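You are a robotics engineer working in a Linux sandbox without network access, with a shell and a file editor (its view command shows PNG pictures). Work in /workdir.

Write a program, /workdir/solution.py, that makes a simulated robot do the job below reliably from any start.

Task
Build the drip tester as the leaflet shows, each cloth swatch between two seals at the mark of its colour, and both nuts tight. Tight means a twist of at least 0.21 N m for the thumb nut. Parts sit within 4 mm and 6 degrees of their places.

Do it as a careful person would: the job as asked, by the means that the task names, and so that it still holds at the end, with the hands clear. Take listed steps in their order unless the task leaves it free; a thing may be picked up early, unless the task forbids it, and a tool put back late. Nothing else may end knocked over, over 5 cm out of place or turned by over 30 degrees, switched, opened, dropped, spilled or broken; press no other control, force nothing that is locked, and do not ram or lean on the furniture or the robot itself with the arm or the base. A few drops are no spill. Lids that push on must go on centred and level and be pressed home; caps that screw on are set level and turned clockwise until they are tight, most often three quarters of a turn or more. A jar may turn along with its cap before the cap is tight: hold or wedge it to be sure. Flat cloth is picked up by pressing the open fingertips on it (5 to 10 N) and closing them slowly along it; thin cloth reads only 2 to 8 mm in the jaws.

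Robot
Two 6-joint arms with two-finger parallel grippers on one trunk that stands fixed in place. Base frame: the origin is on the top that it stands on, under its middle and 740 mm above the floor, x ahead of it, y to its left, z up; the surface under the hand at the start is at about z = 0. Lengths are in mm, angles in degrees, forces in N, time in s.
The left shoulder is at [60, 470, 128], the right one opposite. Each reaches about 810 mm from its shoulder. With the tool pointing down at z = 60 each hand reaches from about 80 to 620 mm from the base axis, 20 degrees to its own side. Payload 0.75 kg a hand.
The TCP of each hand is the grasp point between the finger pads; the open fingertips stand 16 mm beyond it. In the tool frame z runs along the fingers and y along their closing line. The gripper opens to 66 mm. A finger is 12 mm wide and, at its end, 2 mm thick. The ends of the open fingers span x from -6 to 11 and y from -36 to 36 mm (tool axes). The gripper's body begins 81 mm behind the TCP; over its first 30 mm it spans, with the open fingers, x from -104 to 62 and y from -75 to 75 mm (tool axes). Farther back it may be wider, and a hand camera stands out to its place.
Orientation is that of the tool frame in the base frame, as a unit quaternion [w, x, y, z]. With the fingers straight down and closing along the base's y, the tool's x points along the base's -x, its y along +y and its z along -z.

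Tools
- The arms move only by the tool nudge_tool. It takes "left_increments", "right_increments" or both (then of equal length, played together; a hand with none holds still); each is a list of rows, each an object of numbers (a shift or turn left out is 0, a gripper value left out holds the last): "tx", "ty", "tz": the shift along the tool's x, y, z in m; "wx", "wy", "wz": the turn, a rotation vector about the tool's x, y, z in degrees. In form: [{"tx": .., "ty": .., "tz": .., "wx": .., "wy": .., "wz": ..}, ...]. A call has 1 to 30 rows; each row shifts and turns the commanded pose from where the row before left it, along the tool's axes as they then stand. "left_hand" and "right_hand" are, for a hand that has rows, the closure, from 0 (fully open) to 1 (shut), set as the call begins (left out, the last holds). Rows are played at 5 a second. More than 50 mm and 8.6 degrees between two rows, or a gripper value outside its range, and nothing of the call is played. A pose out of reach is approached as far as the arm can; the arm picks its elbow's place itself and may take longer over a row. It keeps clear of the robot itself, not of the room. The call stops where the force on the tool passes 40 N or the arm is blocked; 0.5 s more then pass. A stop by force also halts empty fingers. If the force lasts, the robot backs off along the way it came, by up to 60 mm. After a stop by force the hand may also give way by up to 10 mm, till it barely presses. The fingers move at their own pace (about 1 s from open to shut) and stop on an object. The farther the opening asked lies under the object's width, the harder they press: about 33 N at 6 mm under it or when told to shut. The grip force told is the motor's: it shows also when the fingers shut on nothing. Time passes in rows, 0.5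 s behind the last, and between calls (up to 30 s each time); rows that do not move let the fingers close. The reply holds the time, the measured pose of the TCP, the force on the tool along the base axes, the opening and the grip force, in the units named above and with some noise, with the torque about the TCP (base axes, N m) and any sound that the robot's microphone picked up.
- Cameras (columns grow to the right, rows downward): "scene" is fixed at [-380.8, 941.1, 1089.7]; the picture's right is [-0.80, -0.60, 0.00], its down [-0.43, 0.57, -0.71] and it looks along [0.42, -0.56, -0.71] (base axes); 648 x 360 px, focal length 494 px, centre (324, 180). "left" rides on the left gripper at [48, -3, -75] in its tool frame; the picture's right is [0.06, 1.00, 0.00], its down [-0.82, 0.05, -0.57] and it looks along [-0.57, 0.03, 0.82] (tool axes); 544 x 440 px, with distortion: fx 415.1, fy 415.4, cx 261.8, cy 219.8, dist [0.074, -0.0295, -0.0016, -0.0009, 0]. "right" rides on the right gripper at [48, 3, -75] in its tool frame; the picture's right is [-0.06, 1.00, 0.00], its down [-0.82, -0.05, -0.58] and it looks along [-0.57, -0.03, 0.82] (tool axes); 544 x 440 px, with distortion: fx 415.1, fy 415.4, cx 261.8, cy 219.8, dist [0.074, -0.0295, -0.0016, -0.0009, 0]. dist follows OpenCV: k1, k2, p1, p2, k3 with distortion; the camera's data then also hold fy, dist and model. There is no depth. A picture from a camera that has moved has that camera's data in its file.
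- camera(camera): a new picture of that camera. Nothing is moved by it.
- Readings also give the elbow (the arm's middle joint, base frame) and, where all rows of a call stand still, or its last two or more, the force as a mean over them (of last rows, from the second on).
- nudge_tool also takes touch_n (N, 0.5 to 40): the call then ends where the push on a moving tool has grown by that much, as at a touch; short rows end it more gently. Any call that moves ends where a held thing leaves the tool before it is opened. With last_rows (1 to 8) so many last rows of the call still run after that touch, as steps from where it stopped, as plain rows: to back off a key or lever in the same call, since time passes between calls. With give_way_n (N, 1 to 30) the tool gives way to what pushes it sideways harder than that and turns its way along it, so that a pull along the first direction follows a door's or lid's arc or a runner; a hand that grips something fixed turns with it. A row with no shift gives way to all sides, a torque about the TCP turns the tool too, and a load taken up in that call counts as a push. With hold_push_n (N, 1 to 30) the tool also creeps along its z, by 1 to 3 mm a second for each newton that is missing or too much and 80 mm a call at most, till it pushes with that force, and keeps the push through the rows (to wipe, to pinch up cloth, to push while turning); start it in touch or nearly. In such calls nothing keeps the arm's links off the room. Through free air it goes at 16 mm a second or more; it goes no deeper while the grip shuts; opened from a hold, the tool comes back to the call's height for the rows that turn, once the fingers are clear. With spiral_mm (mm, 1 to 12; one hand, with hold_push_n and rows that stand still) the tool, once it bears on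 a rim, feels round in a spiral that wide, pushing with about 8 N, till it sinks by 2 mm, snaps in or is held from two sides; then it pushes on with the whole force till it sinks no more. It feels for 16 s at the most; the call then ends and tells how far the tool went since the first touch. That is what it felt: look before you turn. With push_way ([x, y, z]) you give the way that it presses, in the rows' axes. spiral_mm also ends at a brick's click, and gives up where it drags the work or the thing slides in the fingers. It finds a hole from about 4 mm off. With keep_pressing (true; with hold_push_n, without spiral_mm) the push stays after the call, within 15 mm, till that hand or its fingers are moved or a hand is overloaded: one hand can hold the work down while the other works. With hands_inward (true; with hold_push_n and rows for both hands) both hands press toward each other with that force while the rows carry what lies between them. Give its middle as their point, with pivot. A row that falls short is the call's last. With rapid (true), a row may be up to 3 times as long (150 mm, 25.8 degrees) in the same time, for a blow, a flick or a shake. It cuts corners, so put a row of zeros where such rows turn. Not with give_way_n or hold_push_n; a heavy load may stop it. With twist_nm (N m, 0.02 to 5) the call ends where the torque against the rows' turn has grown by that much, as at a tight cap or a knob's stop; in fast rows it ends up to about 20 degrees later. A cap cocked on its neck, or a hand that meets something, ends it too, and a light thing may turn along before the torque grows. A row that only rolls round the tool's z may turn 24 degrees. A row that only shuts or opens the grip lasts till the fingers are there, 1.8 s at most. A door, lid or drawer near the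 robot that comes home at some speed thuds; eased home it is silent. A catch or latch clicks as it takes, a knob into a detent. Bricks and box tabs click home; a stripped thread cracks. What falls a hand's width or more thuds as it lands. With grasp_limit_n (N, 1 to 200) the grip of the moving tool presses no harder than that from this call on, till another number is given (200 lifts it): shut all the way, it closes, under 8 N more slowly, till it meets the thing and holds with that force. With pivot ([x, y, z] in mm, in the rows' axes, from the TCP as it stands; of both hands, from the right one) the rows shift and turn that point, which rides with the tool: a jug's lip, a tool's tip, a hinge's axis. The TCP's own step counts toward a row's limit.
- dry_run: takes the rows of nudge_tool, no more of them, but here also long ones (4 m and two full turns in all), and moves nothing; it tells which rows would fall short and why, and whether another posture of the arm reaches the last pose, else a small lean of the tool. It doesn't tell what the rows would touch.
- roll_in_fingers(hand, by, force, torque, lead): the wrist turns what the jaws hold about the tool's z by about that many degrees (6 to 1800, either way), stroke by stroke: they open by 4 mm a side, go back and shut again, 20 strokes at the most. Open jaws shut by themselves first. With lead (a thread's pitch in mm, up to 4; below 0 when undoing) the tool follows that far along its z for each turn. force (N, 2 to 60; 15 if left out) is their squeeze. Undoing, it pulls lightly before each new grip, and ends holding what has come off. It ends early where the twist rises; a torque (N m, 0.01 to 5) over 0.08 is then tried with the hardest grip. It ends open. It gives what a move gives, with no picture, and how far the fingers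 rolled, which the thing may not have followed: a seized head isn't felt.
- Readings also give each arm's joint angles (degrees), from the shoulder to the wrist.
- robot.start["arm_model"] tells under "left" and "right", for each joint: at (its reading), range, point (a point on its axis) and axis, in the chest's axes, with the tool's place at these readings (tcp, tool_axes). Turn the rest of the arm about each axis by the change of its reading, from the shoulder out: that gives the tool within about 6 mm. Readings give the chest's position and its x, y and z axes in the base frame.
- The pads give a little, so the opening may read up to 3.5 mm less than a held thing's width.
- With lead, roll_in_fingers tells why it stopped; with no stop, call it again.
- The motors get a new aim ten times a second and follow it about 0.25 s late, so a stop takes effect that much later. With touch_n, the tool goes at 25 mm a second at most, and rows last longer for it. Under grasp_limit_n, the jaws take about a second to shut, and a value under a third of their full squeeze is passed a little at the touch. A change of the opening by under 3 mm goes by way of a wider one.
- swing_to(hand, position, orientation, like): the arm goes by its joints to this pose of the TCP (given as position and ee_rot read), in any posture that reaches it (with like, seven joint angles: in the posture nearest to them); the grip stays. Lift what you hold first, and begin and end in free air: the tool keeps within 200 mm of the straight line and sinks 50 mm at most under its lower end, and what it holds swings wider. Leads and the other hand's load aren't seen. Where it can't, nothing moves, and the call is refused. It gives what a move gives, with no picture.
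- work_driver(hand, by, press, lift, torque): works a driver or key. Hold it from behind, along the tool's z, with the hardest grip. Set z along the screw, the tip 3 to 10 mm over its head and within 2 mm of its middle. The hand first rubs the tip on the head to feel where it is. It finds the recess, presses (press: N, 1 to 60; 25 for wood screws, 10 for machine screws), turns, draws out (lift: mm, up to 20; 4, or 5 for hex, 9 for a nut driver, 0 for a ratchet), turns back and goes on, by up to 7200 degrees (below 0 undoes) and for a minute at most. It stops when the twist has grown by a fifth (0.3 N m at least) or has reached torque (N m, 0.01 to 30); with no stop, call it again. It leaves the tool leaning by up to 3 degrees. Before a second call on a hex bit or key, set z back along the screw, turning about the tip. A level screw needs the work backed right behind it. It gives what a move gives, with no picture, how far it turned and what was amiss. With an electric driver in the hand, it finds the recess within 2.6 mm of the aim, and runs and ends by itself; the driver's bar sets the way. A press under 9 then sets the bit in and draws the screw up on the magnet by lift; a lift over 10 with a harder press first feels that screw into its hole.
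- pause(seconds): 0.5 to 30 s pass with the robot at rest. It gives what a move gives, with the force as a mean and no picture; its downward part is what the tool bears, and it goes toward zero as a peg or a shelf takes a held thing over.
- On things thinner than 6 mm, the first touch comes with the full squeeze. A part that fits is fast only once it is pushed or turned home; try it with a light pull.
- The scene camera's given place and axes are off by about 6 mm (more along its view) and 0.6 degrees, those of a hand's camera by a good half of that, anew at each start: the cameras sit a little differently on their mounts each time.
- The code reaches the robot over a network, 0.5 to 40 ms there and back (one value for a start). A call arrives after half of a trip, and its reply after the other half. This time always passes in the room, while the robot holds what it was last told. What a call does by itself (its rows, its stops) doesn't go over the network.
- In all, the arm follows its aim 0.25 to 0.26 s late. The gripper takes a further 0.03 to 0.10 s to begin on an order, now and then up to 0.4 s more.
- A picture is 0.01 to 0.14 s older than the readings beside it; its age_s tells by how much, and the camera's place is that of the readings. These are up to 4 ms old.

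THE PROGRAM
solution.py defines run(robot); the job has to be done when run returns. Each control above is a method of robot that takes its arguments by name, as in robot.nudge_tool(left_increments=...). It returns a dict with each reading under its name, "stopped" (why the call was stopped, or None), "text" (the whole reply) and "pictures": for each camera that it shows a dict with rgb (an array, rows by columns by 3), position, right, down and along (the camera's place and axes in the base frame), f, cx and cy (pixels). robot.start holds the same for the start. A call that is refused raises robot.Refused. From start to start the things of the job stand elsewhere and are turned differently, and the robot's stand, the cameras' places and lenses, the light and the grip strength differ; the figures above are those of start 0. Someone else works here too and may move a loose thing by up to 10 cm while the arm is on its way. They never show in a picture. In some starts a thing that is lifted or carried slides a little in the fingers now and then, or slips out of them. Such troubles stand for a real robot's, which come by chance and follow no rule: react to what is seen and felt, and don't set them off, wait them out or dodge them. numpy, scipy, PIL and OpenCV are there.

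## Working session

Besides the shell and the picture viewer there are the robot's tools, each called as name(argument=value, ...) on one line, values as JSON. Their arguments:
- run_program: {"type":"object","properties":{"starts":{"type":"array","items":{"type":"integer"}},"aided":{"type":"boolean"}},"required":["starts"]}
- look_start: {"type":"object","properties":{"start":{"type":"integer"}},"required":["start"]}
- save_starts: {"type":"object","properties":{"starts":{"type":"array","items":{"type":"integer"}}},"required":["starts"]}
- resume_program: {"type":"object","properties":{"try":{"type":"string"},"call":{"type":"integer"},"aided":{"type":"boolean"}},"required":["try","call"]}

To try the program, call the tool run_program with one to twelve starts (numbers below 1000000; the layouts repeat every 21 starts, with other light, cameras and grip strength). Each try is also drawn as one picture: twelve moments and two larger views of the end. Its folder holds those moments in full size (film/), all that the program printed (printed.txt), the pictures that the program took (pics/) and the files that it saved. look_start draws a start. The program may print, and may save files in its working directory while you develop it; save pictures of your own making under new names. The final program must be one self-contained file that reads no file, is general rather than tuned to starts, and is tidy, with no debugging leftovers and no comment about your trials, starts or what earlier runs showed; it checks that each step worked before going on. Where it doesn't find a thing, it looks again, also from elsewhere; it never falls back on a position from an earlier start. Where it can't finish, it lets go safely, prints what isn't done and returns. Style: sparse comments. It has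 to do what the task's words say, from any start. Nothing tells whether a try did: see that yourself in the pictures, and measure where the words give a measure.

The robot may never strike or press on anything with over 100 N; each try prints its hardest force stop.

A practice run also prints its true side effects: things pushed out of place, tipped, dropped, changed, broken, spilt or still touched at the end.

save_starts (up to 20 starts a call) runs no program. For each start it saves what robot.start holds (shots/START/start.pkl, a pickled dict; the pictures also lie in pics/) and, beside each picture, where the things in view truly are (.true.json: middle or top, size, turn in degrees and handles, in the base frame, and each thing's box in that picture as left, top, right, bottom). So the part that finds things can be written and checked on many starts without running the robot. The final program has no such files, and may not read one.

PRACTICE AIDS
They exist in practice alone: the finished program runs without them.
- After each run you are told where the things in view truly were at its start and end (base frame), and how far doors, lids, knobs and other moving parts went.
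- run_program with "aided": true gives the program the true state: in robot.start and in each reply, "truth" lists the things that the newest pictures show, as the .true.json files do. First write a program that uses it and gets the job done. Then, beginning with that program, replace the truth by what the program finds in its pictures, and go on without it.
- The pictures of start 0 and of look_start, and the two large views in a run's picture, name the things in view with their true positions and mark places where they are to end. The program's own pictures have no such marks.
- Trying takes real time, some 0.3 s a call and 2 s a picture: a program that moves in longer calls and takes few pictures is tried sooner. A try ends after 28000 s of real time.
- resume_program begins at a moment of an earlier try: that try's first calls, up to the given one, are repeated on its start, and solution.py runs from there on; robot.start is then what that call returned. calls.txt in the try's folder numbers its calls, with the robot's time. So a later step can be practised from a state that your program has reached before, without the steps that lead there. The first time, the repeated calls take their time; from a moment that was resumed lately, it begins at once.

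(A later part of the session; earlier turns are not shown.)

View /workdir/tmp/m.png

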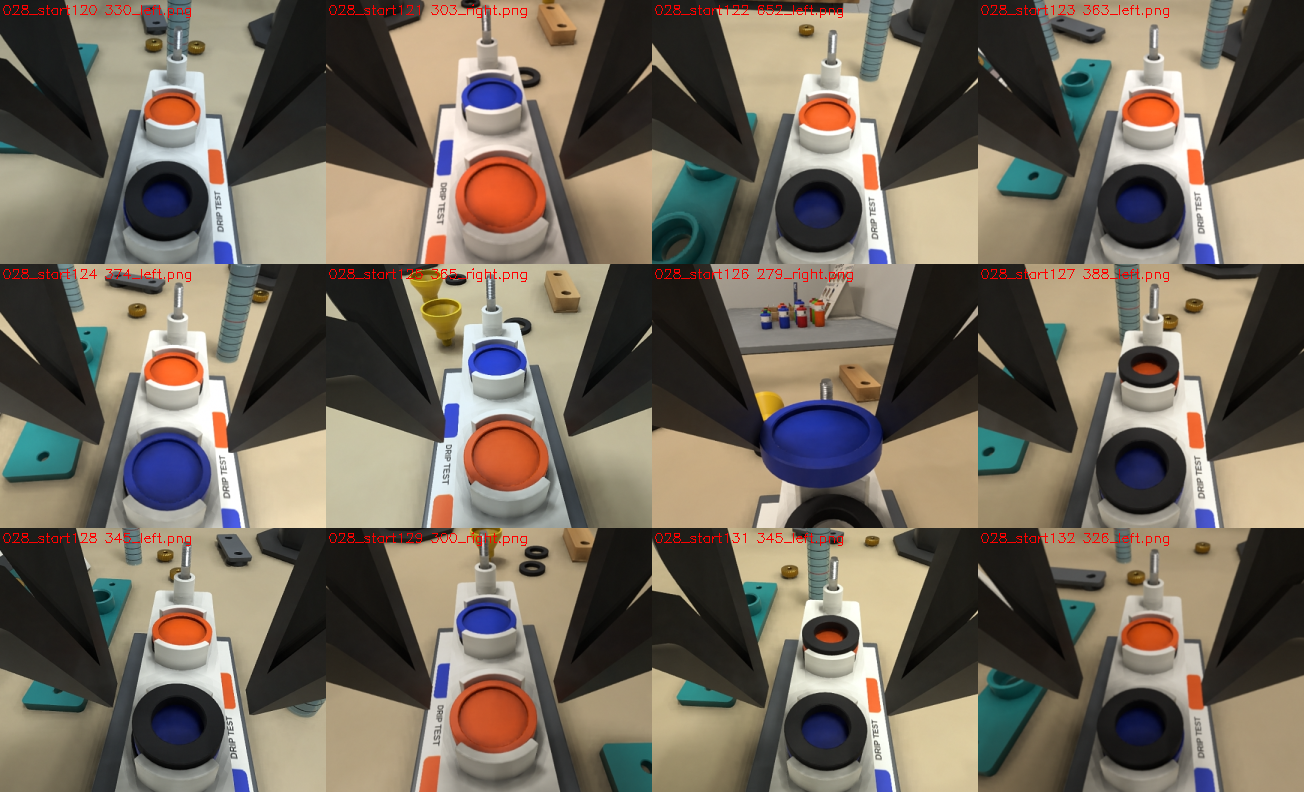

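View /workdir/runs/028_start122/film.png

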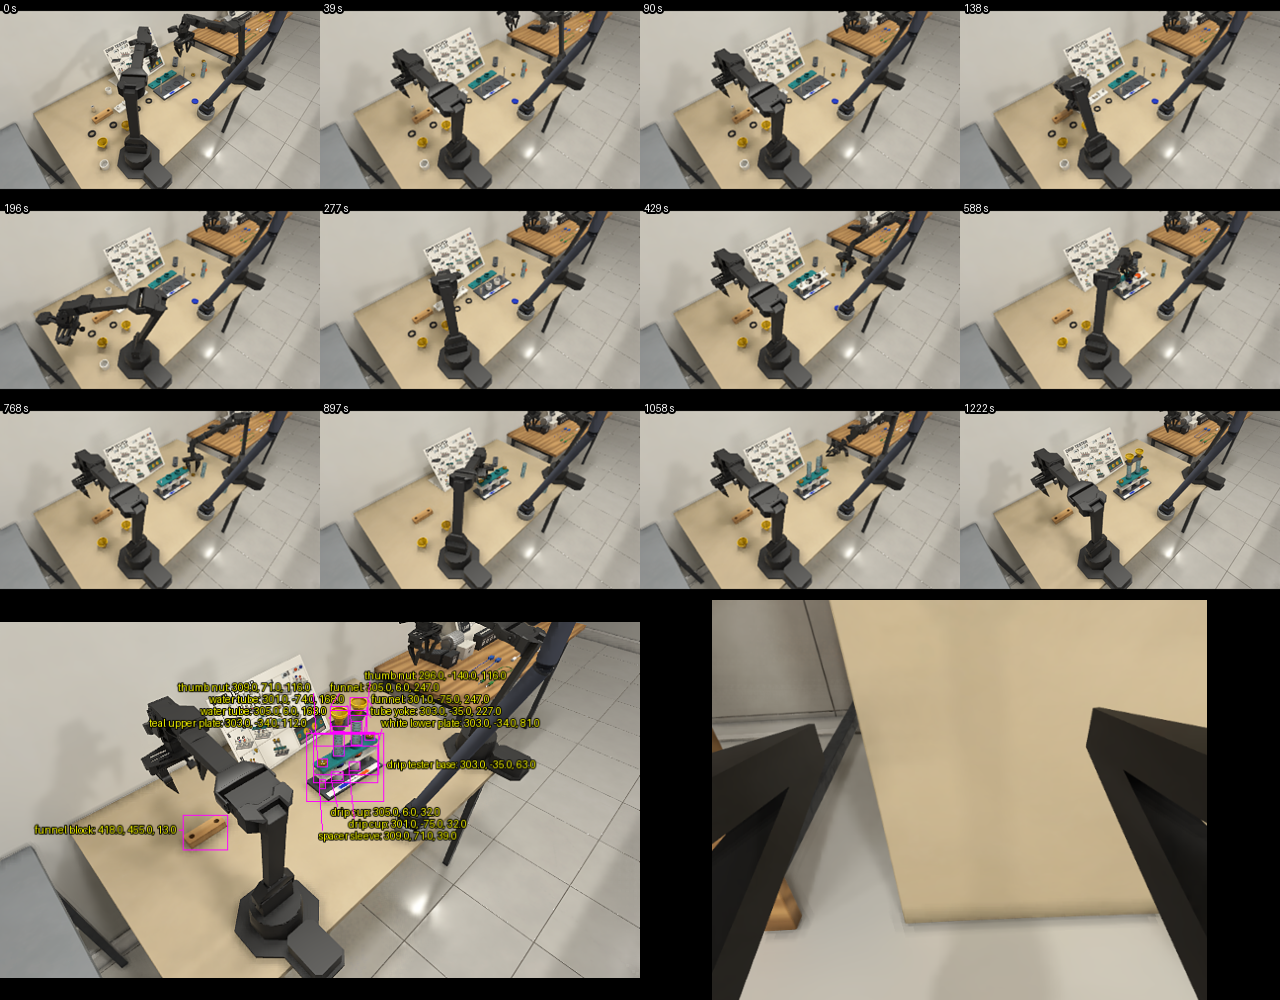

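```bash
cd /workdir; ls runs/028_start126/pics | grep png | sort -n | awk -F_ '$1>275 && $1<400' | tr '\n' ' '; python - <<'E'
import cv2,glob,numpy as np,os
ims=[]
for d in sorted(glob.glob('runs/028_start*')):
    im=cv2.imread(sorted(glob.glob(d+'/film/*.png'))[-1]); im=cv2.resize(im,(486,270),interpolation=cv2.INTER_AREA)
    cv2.putText(im,d[-3:],(2,16),0,.6,(0,0,255),2); ims.append(im)
cv2.imwrite('tmp/ends.png',np.vstack([np.hstack(ims[i:i+3]) for i in range(0,12,3)]))
fs=[f for f in sorted(glob.glob('runs/028_start126/pics/*.png')) if 280<int(os.path.basename(f).split('_')[0])<440]
ims=[]
for f in fs[:24]:
    im=cv2.resize(cv2.rotate(cv2.imread(f),cv2.ROTATE_180),None,fx=.4,fy=.4,interpolation=cv2.INTER_AREA); cv2.putText(im,os.path.basename(f),(2,14),0,.45,(0,0,255),1); ims.append(im)
ims+=[0*ims[0]]*(-len(ims)%6)
cv2.imwrite('tmp/m.png',np.vstack([np.hstack(ims[i:i+6]) for i in range(0,len(ims),6)]))
E
```

```text
279_right.png 281_right.png 291_right.png 295_left.png 297_left.png 304_left.png 306_left.png 312_left.png 381_left.png 384_left.png 391_left.png 394_left.png 398_left.png 
```

View /workdir/tmp/m.png

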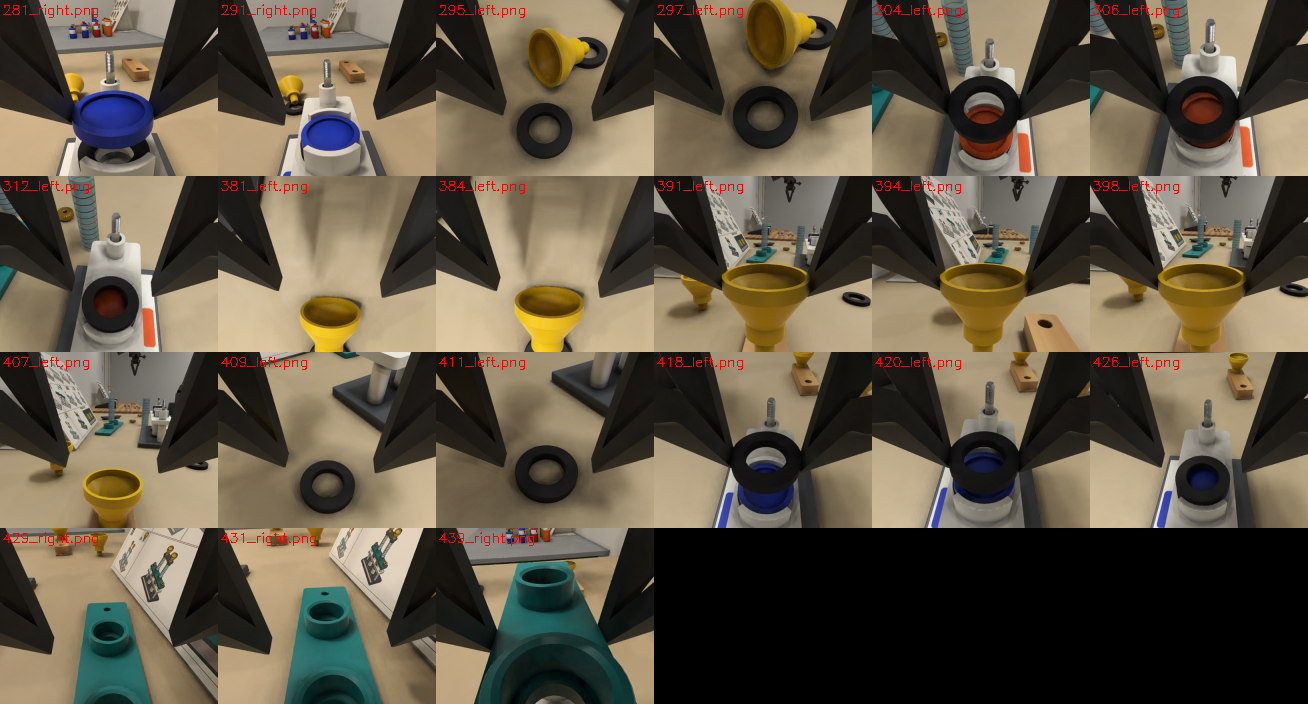

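View /workdir/tmp/ends.png

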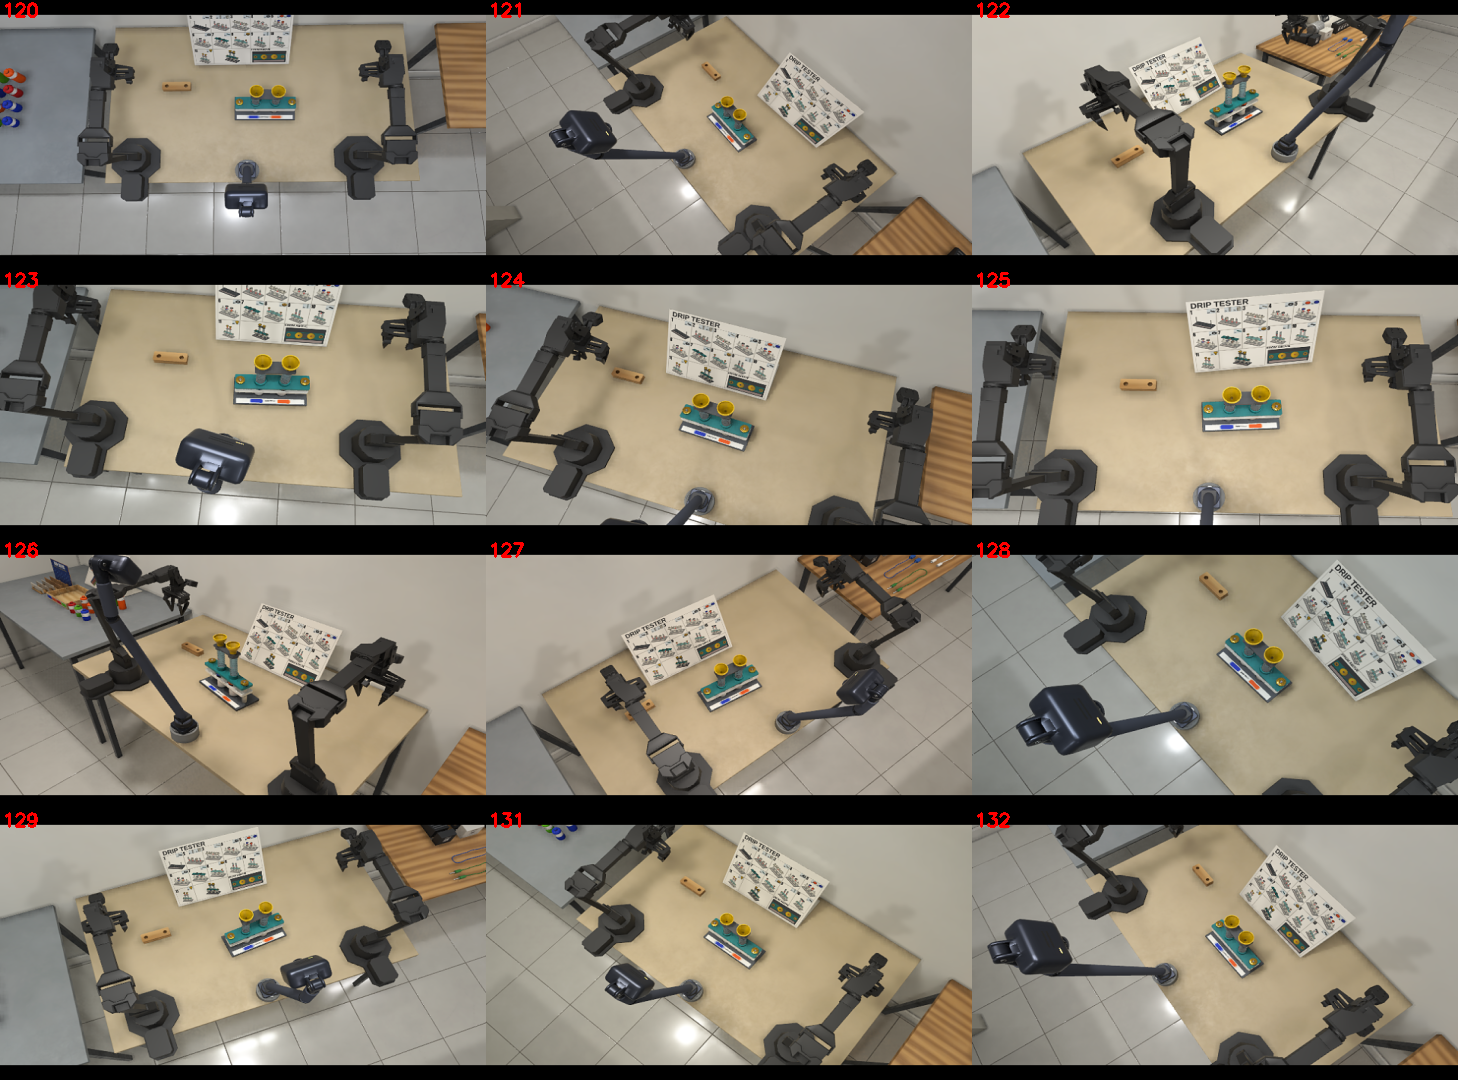

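```bash
cd /workdir; echo ---; cat runs/0{17,18,19,20,21,24,26}_start*/trace.txt | grep TROUBLE | sed -E 's/^ *[0-9]+ TROUBLE //' | cut -c1-50 | sort | uniq -c | sort -rn | head -40; echo ---; cat runs/02[28]_start*/printed.txt | sort | uniq -c | sort -rn; echo ---; grep -h "  tight" runs/02[46]_start*/trace.txt | awk '{print $3,$4}' | sort | uniq -c
```

```text
---
     34 the left arm was stopped: out of reach
     31 no free way
     26 the nut slipped out of the fingers
     24 the nut can't be got at
     22 the sleeve slipped out of the fingers
     20 the tube slipped out of the fingers
     19 the funnel slipped out of the fingers
     17 the yoke slipped out of the fingers
     17 the seal slipped out of the fingers
     14 the sleeve is not where it was
     13 the white plate slipped out of the fingers
     12 the cup slipped out of the fingers
     12 practice upset
     11 the fingers missed the sleeve
      9 the white plate can't be got at
      9 the teal plate slipped out of the fingers
      9 the blue hoop can't be got at
      8 the orange hoop can't be got at
      8 the funnel can't be got at
      8 no way to set the white plate down
      8 no way to set the seal down
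      7 the teal plate does not go in
      7 the orange hoop slipped out of the fingers
      7 the cup can't be got at
      7 the blue hoop slipped out of the fingers
      6 the seal is not where it was
      6 the cup does not go in
      5 the cup is not where it was
      4 the yoke does not go in
      4 the yoke can't be got at
      4 the white plate does not go in
      4 no cup is to be found
      3 the white plate is not where it was
      3 the right arm was stopped: out of reach
      3 the orange hoop is not where it was
      3 the blue hoop is not where it was
      3 out of reach
      2 the seal does not go in
      2 the right arm was stopped: stopped in row 13 (righ
      2 the right arm was stopped: stopped in row 1 (right
---
      4 Trying again: the seal is not where it was.
      3 Trying again: the nut slipped out of the fingers.
      2 Trying again: the fingers missed the yoke.
      2 Trying again: the blue hoop slipped out of the fingers.
      1 Trying again: the yoke slipped out of the fingers.
      1 Trying again: the yoke is not where it was.
      1 Trying again: the seal slipped out of the fingers.
      1 Trying again: the left arm was stopped: out of reach.
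      1 Trying again: the funnel is not where it was.
      1 Trying again: the cup is not where it was.
      1 Trying again: the blue hoop is not where it was.
      1 Trying again: no way to set the seal down.
---
      1 False 0.22
      1 False 0.23333333333333334
      1 False 0.24666666666666667
      1 False 0.26
     38 True 0.26
```

```bash
cd /workdir; python - <<'E'
import cv2,glob,numpy as np,os
num=lambda f:int(os.path.basename(f).split('_')[0])
fs=sorted(glob.glob('runs/028_start122/pics/*.png'),key=num)
fs=fs[-42:-12]
ims=[]
for f in fs:
    im=cv2.resize(cv2.rotate(cv2.imread(f),cv2.ROTATE_180),None,fx=.42,fy=.42,interpolation=cv2.INTER_AREA); cv2.putText(im,os.path.basename(f),(2,14),0,.45,(0,0,255),1); ims.append(im)
ims+=[0*ims[0]]*(-len(ims)%6)
cv2.imwrite('tmp/m.png',np.vstack([np.hstack(ims[i:i+6]) for i in range(0,len(ims),6)]))
E
```

```text
(no output)
```

View /workdir/tmp/m.png

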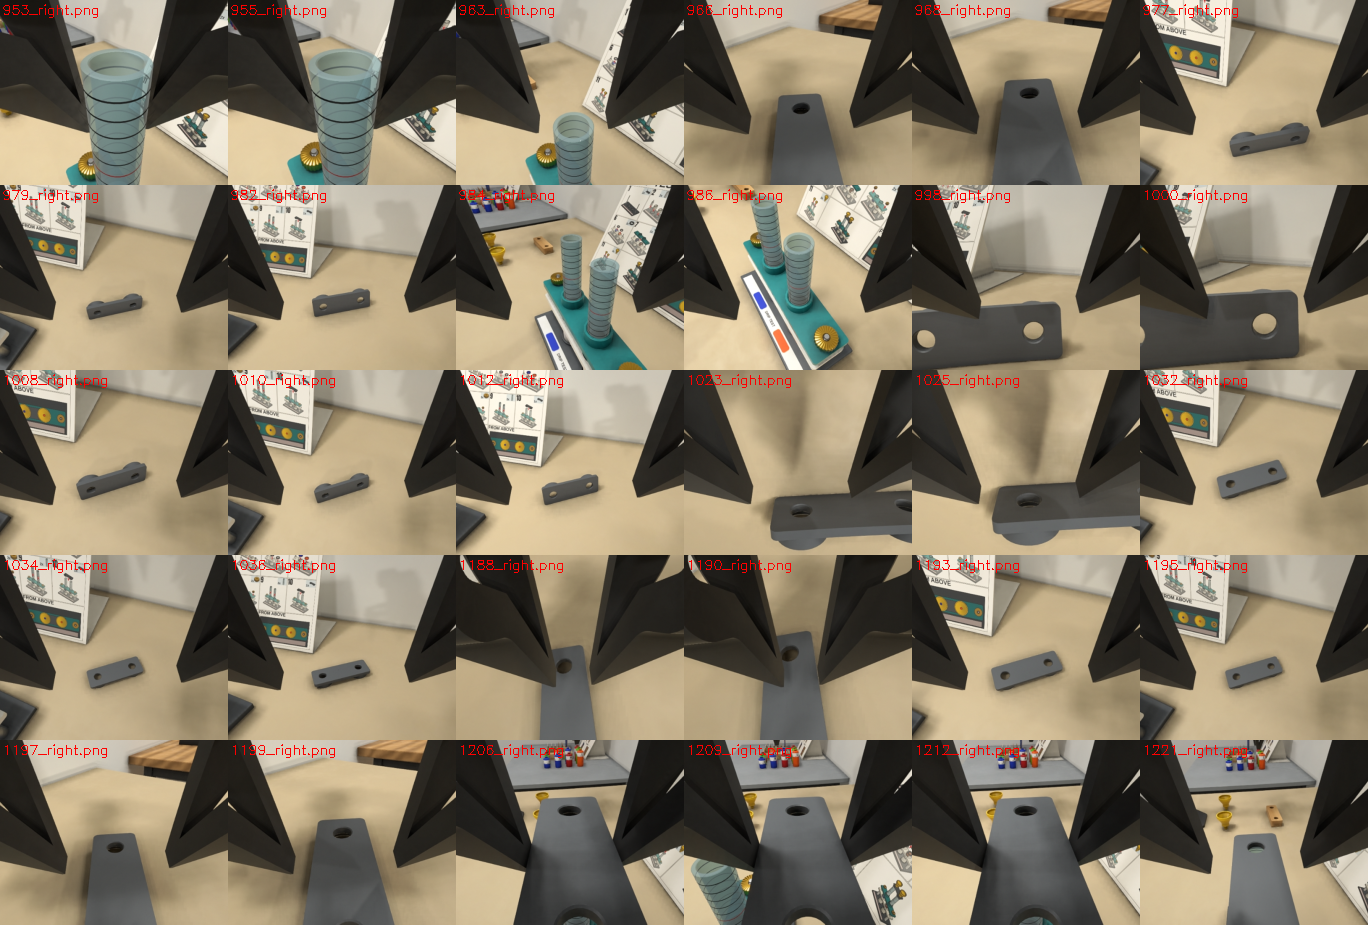

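```bash
cd /workdir; cat runs/028_start122/pics/977_right.json | head -c 900; echo; cat src/d_vision.py; cat dev/d3.py dev/replay.py; sed -n '/def overlay/,$p' dev/lib.py
```

```text
{"position": [347.5, -326.2, 297.6], "right": [-0.2927, 0.9557, 0.0318], "down": [0.7978, 0.2258, 0.5591], "along": [0.5271, 0.1891, -0.8286], "f": 415.1, "cx": 261.8, "cy": 219.8, "fy": 415.4, "dist": [0.074, -0.0295, -0.0016, -0.0009, 0], "model": "radial", "age_s": 0.047}

# ---------------------------------------------------------------- pictures

# For each material, the least and the most of log(red/green), log(blue/green) and log(brightness),
# with the table's colour as the unit.
TONES = np.array([
    [[-0.03, -0.08, -1.2], [0.04, 0.04, 0.4]],  # TABLE
    [[-0.14, 0.08, -0.5], [-0.04, 0.26, 0.8]],  # WHITE
    [[-0.20, -0.03, -4.0], [0.04, 0.30, -0.88]],  # BLACK
    [[-0.15, 0.17, -1.0], [-0.08, 0.27, -0.22]],  # GREY
    [[-3.00, 0.00, -2.5], [-0.34, 0.40, 0.3]],  # TEAL
    [[0.38, -2.00, -2.0], [2.00, 0.10, 0.5]],  # ORANGE
    [[-1.00, 0.60, -2.0], [0.20, 3.00, 0.3]],  # BLUE
    [[0.00, -4.00, -2.2], [0.40, -0.45, 0.4]],  # YELLOW
    [[-0.08, -4.00, -2.5], [0.50, -0.25, 0.6]],  # BRASS
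    [[-0.40, 0.08, -1.1], [-0.15, 0.36, 0.3]],  # GLASS
    [[0.11, -0.45, -1.2], [0.35, -0.08, 0.3]],  # WOOD
    [[-0.16, 0.08, -0.8], [-0.04, 0.30, 0.8]],  # STEEL
    [[-0.16, -0.08, -1.5], [0.06, 0.28, 0.8]],  # MIRROR
    [[-0.25, -0.20, -4.0], [0.20, 0.35, -0.35]],  # BORE
    [[-9.00, -9.00, -9.0], [9.00, 9.00, 9.0]],  # VAGUE
    [[-9.00, -9.00, -9.0], [9.00, 9.00, 9.0]],  # BACKDROP
], np.float32)
TONE_BLUR = np.array([0.04, 0.05, 0.25], np.float32)
ALIKE = np.all((TONES.mean(1)[:, None] > TONES[:, 0]) & (TONES.mean(1)[:, None] < TONES[:, 1]), axis=2)
DISTINCT = ~(ALIKE | ALIKE.T)
DISTINCT[BACKDROP, BLACK:GLASS] = DISTINCT[BLACK:GLASS, BACKDROP] = DISTINCT[STEEL, GREY] = DISTINCT[GREY, STEEL] = True
BORDER = 12


def tones(colours, table):
    red, green, blue = np.moveaxis(np.log(colours * (200 / table).astype(np.float32) + 10), -1, 0)
    return red - green, blue - green, (red + green + blue) / 3 - np.float32(np.log(210))


def table_colour(colours, guess):
    """The colour of those pixels that share the guess's hue, if there are enough of them."""
    red, blue, bright = tones(colours, guess)
    table = (np.abs(red) < 0.04) & (np.abs(blue) < 0.06) & (bright > -0.8)
    return np.median(colours[table], axis=0) if table.mean() > 0.05 else guess


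class View:
    """A hand's picture, freed of distortion, with the readings that go with it."""

    def __init__(self, picture, arm):
        self.arm, self.q, self.width = arm, arm.q, arm.width
        self.lens = np.array([[picture["f"], 0, picture["cx"]], [0, picture["fy"], picture["cy"]], [0, 0, 1]])
        self.size = np.array(picture["rgb"].shape[1::-1])
        maps = cv2.initUndistortRectifyMap(self.lens, np.array(picture["dist"]), None, self.lens,
                                           tuple(self.size.tolist()), cv2.CV_32FC1)
        rgb = cv2.remap(np.ascontiguousarray(picture["rgb"]), *maps, cv2.INTER_CUBIC, borderMode=cv2.BORDER_REPLICATE)
        self.image = cv2.GaussianBlur(rgb.astype(np.float32), (0, 0), 0.7)
        self.suits = None

    def grade(self, table):
        """Works out how well each pixel suits each material, from 0 to 255."""
        blue = self.image[..., 2:]
        glare = np.where((self.image > 250) & (blue <= 250), np.maximum(self.image, blue * table / table[2]), self.image)
        plain, unclipped = tones(self.image, table), tones(glare, table)
        self.suits = np.empty((len(TONES), *self.image.shape[:2]), np.uint8)
        for material, (low, high) in enumerate(TONES):
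            channels = unclipped if material == TABLE else plain
            off = [np.maximum(a - c, c - b) / blur for c, a, b, blur in zip(channels, low, high, TONE_BLUR)]
            self.suits[material] = 255 * np.clip(1 - np.maximum(np.maximum(off[0], off[1]), off[2]), 0, 1)

    def frozen(self):
        """A copy whose camera stays where it is now believed to be."""
        view = copy.copy(self)
        view.arm = types.SimpleNamespace(camera=self.arm.camera, fingers=self.arm.fingers, camera_motion=0)
        return view

    def suit(self, materials, pixels):
        u, v = (np.clip(pixels[..., k] + 0.5, 0, self.size[k] - 1).astype(int) for k in (0, 1))
        return self.suits[materials, v, u] / np.float32(255)

    def shows(self, pixels):
        return np.all((pixels > BORDER) & (pixels < self.size - BORDER), axis=-1)

    def project(self, camera, points):
        local = (points - camera[:3, 3]) @ camera[:3, :3]
        return (local @ self.lens.T)[..., :2] / np.maximum(local[..., 2:], 1)

    def trace(self, camera, points, tangents):
        """The pixels of edge samples and the edges' normals there."""
        pixels = self.project(camera, points)
        along = self.project(camera, points + 0.1 * tangents) - pixels
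        return pixels, np.c_[along[:, 1], -along[:, 0]] / (norm(along, axis=1)[:, None] + 1e-12)

    def rays(self, camera, pixels):
        rays = np.c_[pixels, np.ones(len(pixels))] @ inv(self.lens).T @ camera[:3, :3].T
        return rays / norm(rays, axis=1)[:, None]

    def dropped(self, pixels, height):
        """Where the pixels' rays meet a level plane."""
        camera = self.arm.camera
        rays = self.rays(camera, pixels)
        return camera[:3, 3] + rays * ((camera[2, 3] - height) / np.maximum(-rays[:, 2:], 0.05))

    def rates(self, camera, points, normals):
        """How far a twist moves each point's pixel along its normal."""
        local = (points - camera[:3, 3]) @ camera[:3, :3]
        depth = np.maximum(local[:, 2:], 1)
        across = normals * np.diag(self.lens)[:2] / depth
        shift = np.c_[across, -(across * local[:, :2] / depth).sum(1)] @ camera[:3, :3].T
        return np.c_[shift, np.cross(points, shift)]

    def search(self, pixels, normals, sides, radius):
        """The offset of the likeliest edge along each normal, and how far it is to be trusted."""
        offsets = np.arange(-np.ceil(radius) - 4.5, np.ceil(radius) + 4.6, 0.5)
        spots = (pixels[:, None] + offsets[:, None] * normals[:, None]).astype(np.float32)
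        colours = cv2.remap(self.image, spots[..., 0], spots[..., 1], cv2.INTER_CUBIC, borderMode=cv2.BORDER_REPLICATE)
        slope = norm(colours[:, 9:-7] - colours[:, 7:-9], axis=2)
        before, middle, after = slope[:, :-2], slope[:, 1:-1], slope[:, 2:]
        first, second = (0.1 + 0.9 * self.suit(sides[:, [k]], spots) for k in (0, 1))
        beside = first[:, 4:-14] * second[:, 14:-4]
        trust = (np.clip((middle - 2.5) / 7, 0, 1) * ((middle >= before) & (middle > after))
                 * np.maximum(first[:, 4:-14], first[:, :-18]) * np.maximum(second[:, 14:-4], second[:, 18:]))
        offsets = offsets[9:-9]
        merit = trust * np.sqrt((beside + 0.2) * np.minimum(middle, 50)) * np.exp(-(offsets / radius)**2)
        best = np.arange(len(pixels)), merit.argmax(1)
        bend = np.minimum(before[best] - 2 * middle[best] + after[best], -1e-6)
        return offsets[best[1]] + np.clip(0.25 * (before[best] - after[best]) / bend, -0.5, 0.5), trust[best]


def visible_edges(view, camera, scene, everywhere=False):
    """Points, tangents and the materials to either side of the edges that the scene's first shape shows."""
    shape, pose = scene[0]
    points, tangents = shape.edges(apply(inv(pose), camera[:3, 3]))
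    places = apply(pose, points)
    pixels, normals = view.trace(camera, places, tangents @ pose[:3, :3].T)
    keep = np.flatnonzero(((places - camera[:3, 3]) @ camera[:3, 2] > 30) & (view.shows(pixels) | everywhere))
    keep = keep[np.linspace(0, len(keep) - 1, min(len(keep), 500)).astype(int)]
    beside = np.vstack([pixels[keep] + offset * normals[keep] for offset in (-2, -0.15, 0.15, 2)])
    ranges, materials, owners = (a.reshape(4, -1) for a in cast(scene, camera[:3, 3], view.rays(camera, beside)))
    beyond = ranges[1:3] - norm(places[keep] - camera[:3, 3], axis=1)
    seen = (beyond.max(0) > -1.5) & np.any((owners[1:3] == 0) & (beyond > -12) & (beyond < 3), axis=0)
    seen &= (materials[0] == materials[1]) & (materials[2] == materials[3]) & np.all(materials != VAGUE, axis=0)
    return points[keep[seen]], tangents[keep[seen]], materials[1:3, seen].T


# ------------------------------------------------------------------ belief

class Belief:
    """A Kalman filter over the arms' errors and the poses of the things."""

    def __init__(self):
        self.x, self.cov = np.zeros(0), np.zeros((0, 0))

    def add(self, sigmas):
        self.x = np.r_[self.x, np.zeros(len(sigmas))]
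        self.cov = block_diag(self.cov, np.diag(np.square(sigmas)))
        return slice(len(self.x) - len(sigmas), len(self.x))

    def loosen(self, slot, sigmas, keep=1.0):
        self.x[slot] *= keep
        self.cov[slot] *= keep
        self.cov[:, slot] *= keep
        self.cov[slot, slot] += np.diag(np.square(sigmas))


class Thing:
    """A thing on the table, in a hand or on the base: `parent` is None, the arm or the base.

    It is `askew` if it need not lie flat on the table; `views` are the pictures of it since it fell.
    """

    def __init__(self, belief, kind):
        self.belief, self.kind, self.slot = belief, kind, belief.add(np.zeros(6))
        self.parent, self.anchor, self.offset = None, frame(), frame()
        self.lost, self.askew, self.agreement, self.credit, self.views = False, False, 0.0, 0.0, []

    def put(self, parent, anchor, offset, sigmas):
        """The sigmas tell how far it may be shifted along and turned about the anchor's axes."""
        self.parent, self.anchor, self.offset = parent, anchor, offset
        self.belief.loosen(self.slot, sigmas, keep=0)

    def set_loose(self, lost):
        """Leaves it where it is believed to be, but no longer as part of a hand or the base."""
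        pose = self.pose
        anchor = frame(pose[:3, 3] * [1, 1, not lost])
        self.put(None, anchor, frame() if lost else inv(anchor) @ pose, [2, 2, 2, 3, 3, 3])
        self.lost, self.askew, self.views = lost, True, []

    def surface(self):
        """Nothing sinks into the table."""
        for _ in range(3):
            lowest = min(apply(self.pose, self.kind.shape.points), key=lambda point: point[2])
            rate = np.r_[UP, np.cross(lowest, UP)] @ self.motion()[:, self.slot]
            gain = self.belief.cov[self.slot, self.slot] @ rate
            self.belief.x[self.slot] -= gain * min(lowest[2] + 0.5, 0) / (rate @ gain + 0.1)

    @property
    def centre(self):
        return apply(self.pose, self.kind.shape.centre)

    @property
    def doubtful(self):
        return 0 < len(self.views) < 3 and not self.lost

    @property
    def root(self):
        return self.parent.root if isinstance(self.parent, Thing) else self

    @property
    def hinge(self):
        own = stepped(self.anchor, self.belief.x[self.slot])
        return self.parent.pose @ own if self.parent else own

    @property
    def pose(self):
        return self.hinge @ self.offset

    def motion(self):
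        """Columns: the twist that each entry of the belief gives it."""
        motion = self.parent.motion() if self.parent else np.zeros((6, len(self.belief.x)))
        motion[:, self.slot] += twists(self.hinge)
        return motion


class Hand:
    """Where a hand and its camera truly are, given the readings of the joints."""

    SLACK = np.array([0.7, 0.7, 0.7, 0.2, 0.2, 0.2])

    def __init__(self, belief, name):
        self.belief, self.name = belief, name
        self.joints = belief.add([1.5, 1, 1, 2.2, 1.6, 2.2, 0.15, 0.3, 0.5, 0.5])
        self.flange = belief.add([0.7, 0.7, 0.7, 0.3, 0.3, 0.3])
        self.slack = belief.add(self.SLACK)
        self.mount = belief.add([2.5, 2.5, 4.5, 0.25, 0.25, 0.25])
        self.q, self.last_seen, self.width, self.table, self.held = np.zeros(6), np.zeros(6), OPEN, None, None

    def bends(self, q):
        """How the joints' zero errors and their give under the arm's weight add to the readings."""
        return np.c_[np.eye(6), np.diag(gravity(self.name, q))[:, 1:5]]

    def pose_at(self, q):
        x = self.belief.x
        return stepped(forward(self.name, q + self.bends(q) @ x[self.joints]), x[self.flange] + x[self.slack])

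    def joints_for(self, pose):
        """The readings at which the tool truly has this pose, or None."""
        x = self.belief.x
        q = inverse(self.name, pose @ inv(stepped(frame(), x[self.flange] + x[self.slack])))
        return None if q is None else q - self.bends(q - x[self.joints][:6]) @ x[self.joints]

    @property
    def pose(self):
        return self.pose_at(self.q)

    @property
    def camera(self):
        return self.pose @ stepped(MOUNT[self.name], self.belief.x[self.mount])

    def motion(self):
        motion, bends = np.zeros((6, len(self.belief.x))), self.bends(self.q)
        motion[:, self.joints] = joint_twists(self.name, self.q + bends @ self.belief.x[self.joints]) @ bends
        motion[:, self.flange] = motion[:, self.slack] = twists(self.pose)
        return motion

    @property
    def camera_motion(self):
        motion = self.motion()
        motion[:, self.mount] = twists(self.camera)
        return motion

    @property
    def fingers(self):
        pose = self.pose
        return [(shape, pose @ frame([0, side * self.width / 2, 0])) for side, shape in FINGERS.items()]

    def age(self):
        """What the model of the arm misses stays much the same only over short moves."""
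        keep = 0.98 * np.exp(-norm(self.q - self.last_seen) / 40)
        self.belief.loosen(self.slack, self.SLACK * np.sqrt(1 - keep**2), keep)
        self.last_seen = self.q


class Fit:
    """Moves the belief till a thing's edges lie on those in a picture."""

    def __init__(self, view, thing, alone=False):
        self.view, self.thing, self.belief = view, thing, thing.belief
        self.prior = self.belief.x.copy()
        self.link = thing.motion() - (0 if alone else view.arm.camera_motion)
        self.gain = self.belief.cov @ self.link.T
        self.spread = self.link @ self.gain
        self.information, self.pull = np.zeros((6, 6)), np.zeros(6)
        self.agreement = self.count = self.met = self.tried = 0
        self.unsettled = self.spread

    def placed(self, edges):
        camera, pose = self.view.arm.camera, self.thing.pose
        points = apply(pose, edges[0])
        return (camera, points, *self.view.trace(camera, points, edges[1] @ pose[:3, :3].T))

    def slide(self, edges):
        """Tries all likely shifts in the picture, takes the best and gives its score."""
        keep = np.flatnonzero(DISTINCT[tuple(edges[2].T)])
        if len(keep) < 6:
            return 0.0
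        edges = [a[keep[::len(keep) // 90 + 1]] for a in edges]
        view, sides = self.view, edges[2]
        camera, points, pixels, normals = self.placed(edges)
        middle = points[np.argsort(norm(pixels - view.size / 2, axis=1))[:len(points) // 2]].mean(0)
        rates = view.rates(camera, np.array([middle, middle]), np.eye(2))
        scatter = rates @ self.spread @ rates.T + 0.01 * np.eye(2)
        ways = self.gain @ rates.T @ inv(scatter)
        self.unsettled = self.spread - self.link @ ways @ rates @ self.spread
        variances, axes = np.linalg.eigh(scatter)
        sigmas = np.minimum(np.sqrt(variances), 120)
        step = max(1.5, np.sqrt(sigmas.prod() / 80))
        grid = np.array(list(itertools.product(*(np.arange(-n, n + 1) * step for n in (3.5 * sigmas / step).round()))))
        oddness = norm(grid / np.maximum(sigmas, step / 2), axis=1)
        shifts, oddness = grid[oddness < 3.6] @ axes.T, oddness[oddness < 3.6]
        moves = np.array([twist[:3] + np.cross(twist[3:], points) for twist in (self.link @ ways).T])
        spots = view.project(camera, points + np.tensordot(shifts, moves, 1))
        reach = max(3, step) * normals
        match = view.suit(sides[:, 0], spots - reach) * view.suit(sides[:, 1], spots + reach)
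        scores = np.where(view.shows(spots), match, 0.2).mean(1) * (1 - 0.01 * oddness**2)
        self.belief.x = self.prior + ways @ shifts[scores.argmax()]
        return scores.max()

    def settle(self, edges):
        if len(edges[0]) < 6:
            self.agreement = self.count = self.met = self.tried = 0
            return
        view, sides = self.view, edges[2]
        telling = DISTINCT[tuple(sides.T)]
        camera, points, pixels, normals = self.placed(edges)
        noise = np.hypot(0.5, 0.25 * view.lens[0, 0] / norm(points - camera[:3, 3], axis=1))
        rates = view.rates(camera, points, normals)
        doubt = np.sqrt(np.abs((rates @ self.unsettled * rates).sum(1)).max())
        least = 2.2 * np.median(noise) + 0.7
        for radius in np.geomspace(np.clip(2.5 * doubt, least + 1.5, 16), least, 5):
            offsets, trust = view.search(pixels, normals, sides, radius)
            weights = (trust * np.where(telling, 1, 0.4 * min(1, 4 / radius)**2) * view.shows(pixels)
                       / (1 + (2 * offsets / radius)**2)**2 / noise**2 * min(0.5, 40 / len(points)))
            self.information = rates.T @ (rates * weights[:, None])
            pull = rates.T @ (weights * offsets) + self.information @ self.link @ (self.belief.x - self.prior)
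            self.pull = np.linalg.solve(np.eye(6) + self.information @ self.spread, pull)
            self.belief.x = self.prior + self.gain @ self.pull
            camera, points, pixels, normals = self.placed(edges)
            rates = view.rates(camera, points, normals)
        offsets, trust = view.search(pixels, normals, sides, least)
        met = (trust > 0.25) & (np.abs(offsets) < 0.8 * least)
        self.count, self.met, self.tried = telling.sum(), met.sum(), len(met)
        self.agreement = np.sum(telling & met) / max(self.count, 1)
        self.unsettled = np.linalg.solve(np.eye(6) + self.spread @ self.information, self.spread)

    def evidence(self):
        """Edges that were found count for the fit, the others against it."""
        return self.met - TWO_FACED.get(self.thing.kind, 0.5) * self.tried

    def surprise(self):
        """How many sigmas the fit lies from what was believed."""
        return np.sqrt(abs(self.pull @ self.spread @ self.pull))

    def vagueness(self):
        """How well the fit tells where the thing is, seen from the camera."""
        rates = np.c_[np.eye(3), np.cross(self.thing.pose[:3, 3], np.eye(3))]
        return np.sqrt(np.linalg.eigvalsh(rates @ self.unsettled @ rates.T).max())

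    def accept(self):
        learnt = np.linalg.solve(np.eye(6) + self.information @ self.spread, self.information)
        cov = self.belief.cov - self.gain @ learnt @ self.gain.T
        self.belief.cov = (cov + cov.T) / 2
        self.thing.agreement, self.thing.lost = self.agreement, False

    def reject(self):
        self.belief.x = self.prior.copy()

# replay a run of see checkpoints, carrying the fallen things' state on: d3.py run call... [run call...]
from replay import *
ims=[]; run=None
def state(t): return (t.kind.name,t.pose[:3,3].round().tolist(),'c',t.centre.round().tolist(),'tip %.0f'%tipping(t.pose),'lost' if t.lost else '%.2f'%(t.agreement or -1),len(t.views))
for a in sys.argv[1:]:
    if '_' in a: run=a; L=load(run,False); w=None; continue
    k=int(a); t0=time.time()
    if w is None:
        w,v=seen(run,k,L); lost=[t for t in w.things if t.lost]; arms={v.arm.name:v.arm}
    else:
        p=list([r for n,_,_,r,_ in L if n==k][0]['pictures'].items())[0]; rr=[r for n,_,_,r,_ in L if n<k and 'left_position' in r][-1]
        if p[0] not in arms: continue
        arm=arms[p[0]]; arm.read(rr); p[1]['rgb']=cv2.imread(p[1]['file'])[:,:,::-1].copy(); v=View(p[1],arm)
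    conv=World.convincing; mer=World.merit
    def m2(s,fit,earlier):
        r=mer(s,fit,earlier); t=fit.thing
        if os.environ.get('V'): print('     ',t.kind.name,t.centre.round(),'tip %.0f ag %.2f n %d ev %.0f merit %.2f'%(tipping(t.pose),fit.agreement,fit.count,fit.evidence(),r),len(earlier),s.borne(t))
        return r
    World.merit=m2; w.see(v); World.merit=mer
    print(run,a,'%.1fs'%(time.time()-t0),*[state(t) for t in lost])
    v.grade(v.arm.table); ims.append(cv2.resize(overlay(w,v),None,fx=.5,fy=.5,interpolation=cv2.INTER_AREA)); cv2.putText(ims[-1],run+' '+a,(2,16),0,.55,(0,0,255),1)
ims+=[0*ims[0]]*(-len(ims)%3 if len(ims)>3 else 0)
cv2.imwrite('/workdir/tmp/m.png',np.vstack([np.hstack(ims[i:i+3]) for i in range(0,len(ims),3)]))
from lib import *
import harness,re
def trace(run): return [l.rstrip('\n') for l in open(rundir(run)+'/trace.txt')]
def views(run,calls,L=None):
    """yields (job, view, call) for picture calls after the checkpoint that precedes calls[0]; caller must call see"""
    L=L or load(run,False); d=rundir(run); ck=max(f for f in glob.glob(d+'/ck/0*.pkl')+glob.glob(d+'/ck/1*.pkl') if int(f[-8:-4])<calls[0]); k0=int(ck[-8:-4]); job=harness.restore(ck); H={a.name:a for a in job.arms}
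    for k,n,kw,r,dt in L:
        if k<=k0: continue
        if k>calls[-1]: break
        if 'left_position' in r:
            for a in job.arms: a.read(r)
        if n=='camera':
            p=r['pictures'][kw['camera']]; p['rgb']=cv2.imread(p['file'])[:,:,::-1].copy(); yield job,View(p,H[kw['camera']]),k
def seen(run,k,L=None):
    """world and view from a seeNNNN checkpoint"""
    L=L or load(run,False); w,arm=harness.restore(rundir(run)+'/ck/see%04d.pkl'%k); p=list([r for n,_,_,r,_ in L if n==k][0]['pictures'].values())[0]
    p['rgb']=cv2.imread(p['file'])[:,:,::-1].copy(); return w,View(p,arm)
def picks(run,name):
    T=trace(run); out=[]
    for i,l in enumerate(T):
        m=re.match(r' *(\d+) MOVE t=\S+ real=\S+ '+name+r' \[(.*?)\]',l)
        if m:
            ks=[]
            for l2 in T[i+1:]:
                if 'jaws' in l2 or 'TROUBLE' in l2: break
                if ' look ' in l2: ks.append(int(l2.split()[0]))
            if ks: out.append((np.array(m[2].split(),float),ks))
    return out
def overlay(w,v,z=2,text=True):
    im=cv2.resize((255*(np.clip(v.image,0,255)[:,:,::-1]/255.)**.8).astype(np.uint8),None,fx=z,fy=z,interpolation=cv2.INTER_CUBIC); C=v.arm.camera; lab=[]
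    for t in w.things:
        e=w.edges(v,t)
        if not len(e[0]): continue
        uv,n=v.trace(C,apply(t.pose,e[0]),e[1]@t.pose[:3,:3].T)
        for u,nn,s in zip(uv,n,e[2]):
            tt=np.array([-nn[1],nn[0]]); p=[tuple(((u+k*tt+.5)*z*16-8).astype(int).tolist()) for k in (-1,1)]; cv2.line(im,*p,(255,0,255) if t.lost else (0,0,255) if DISTINCT[tuple(s)] else (0,200,0),1,cv2.LINE_AA,4)
        lab.append((uv.mean(0),t.kind.name[:6]+(' %.2f'%t.agreement if t.agreement is not None else '')))
    im=cv2.rotate(im,cv2.ROTATE_180)
    if text:
        for u,s in lab: cv2.putText(im,s,tuple(((v.size-u)*z+[8,-14*z]).astype(int).tolist()),0,.3*z,(255,60,0),z//2+1 if z>2 else 1,cv2.LINE_AA)
    return im
def compare(w,truth):
    out=[]
    for t in w.things:
        c=apply(t.pose,t.kind.height/2*UP); d=[np.array(a['centre'][:2])-c[:2] for a in truth if NAME.get(a['name'])==t.kind.name]; d=min(d,key=norm) if d else None
        out.append('%s%s %s'%(t.kind.name,'?'*t.lost,('err %.1f %.1f'%tuple(d)) if d is not None and norm(d)<40 else 'at %.0f %.0f'%tuple(c[:2]))+(' tilt %.0f'%angle_between(t.pose[:3,2],UP) if t.pose[2,2]<.9999 else ''))
    return '; '.join(out)
Shape.gloss=None; Thing.views=[]; World.seats=[]; Arm.span=0; Job.slipped=None; Job.baffled=True; Thing.credit=0  # for old checkpoints
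```

save_starts(starts=[122])

```text
shots/122: start.pkl, pics/000_scene.true.json, pics/000_right.true.json, pics/000_left.true.json
```

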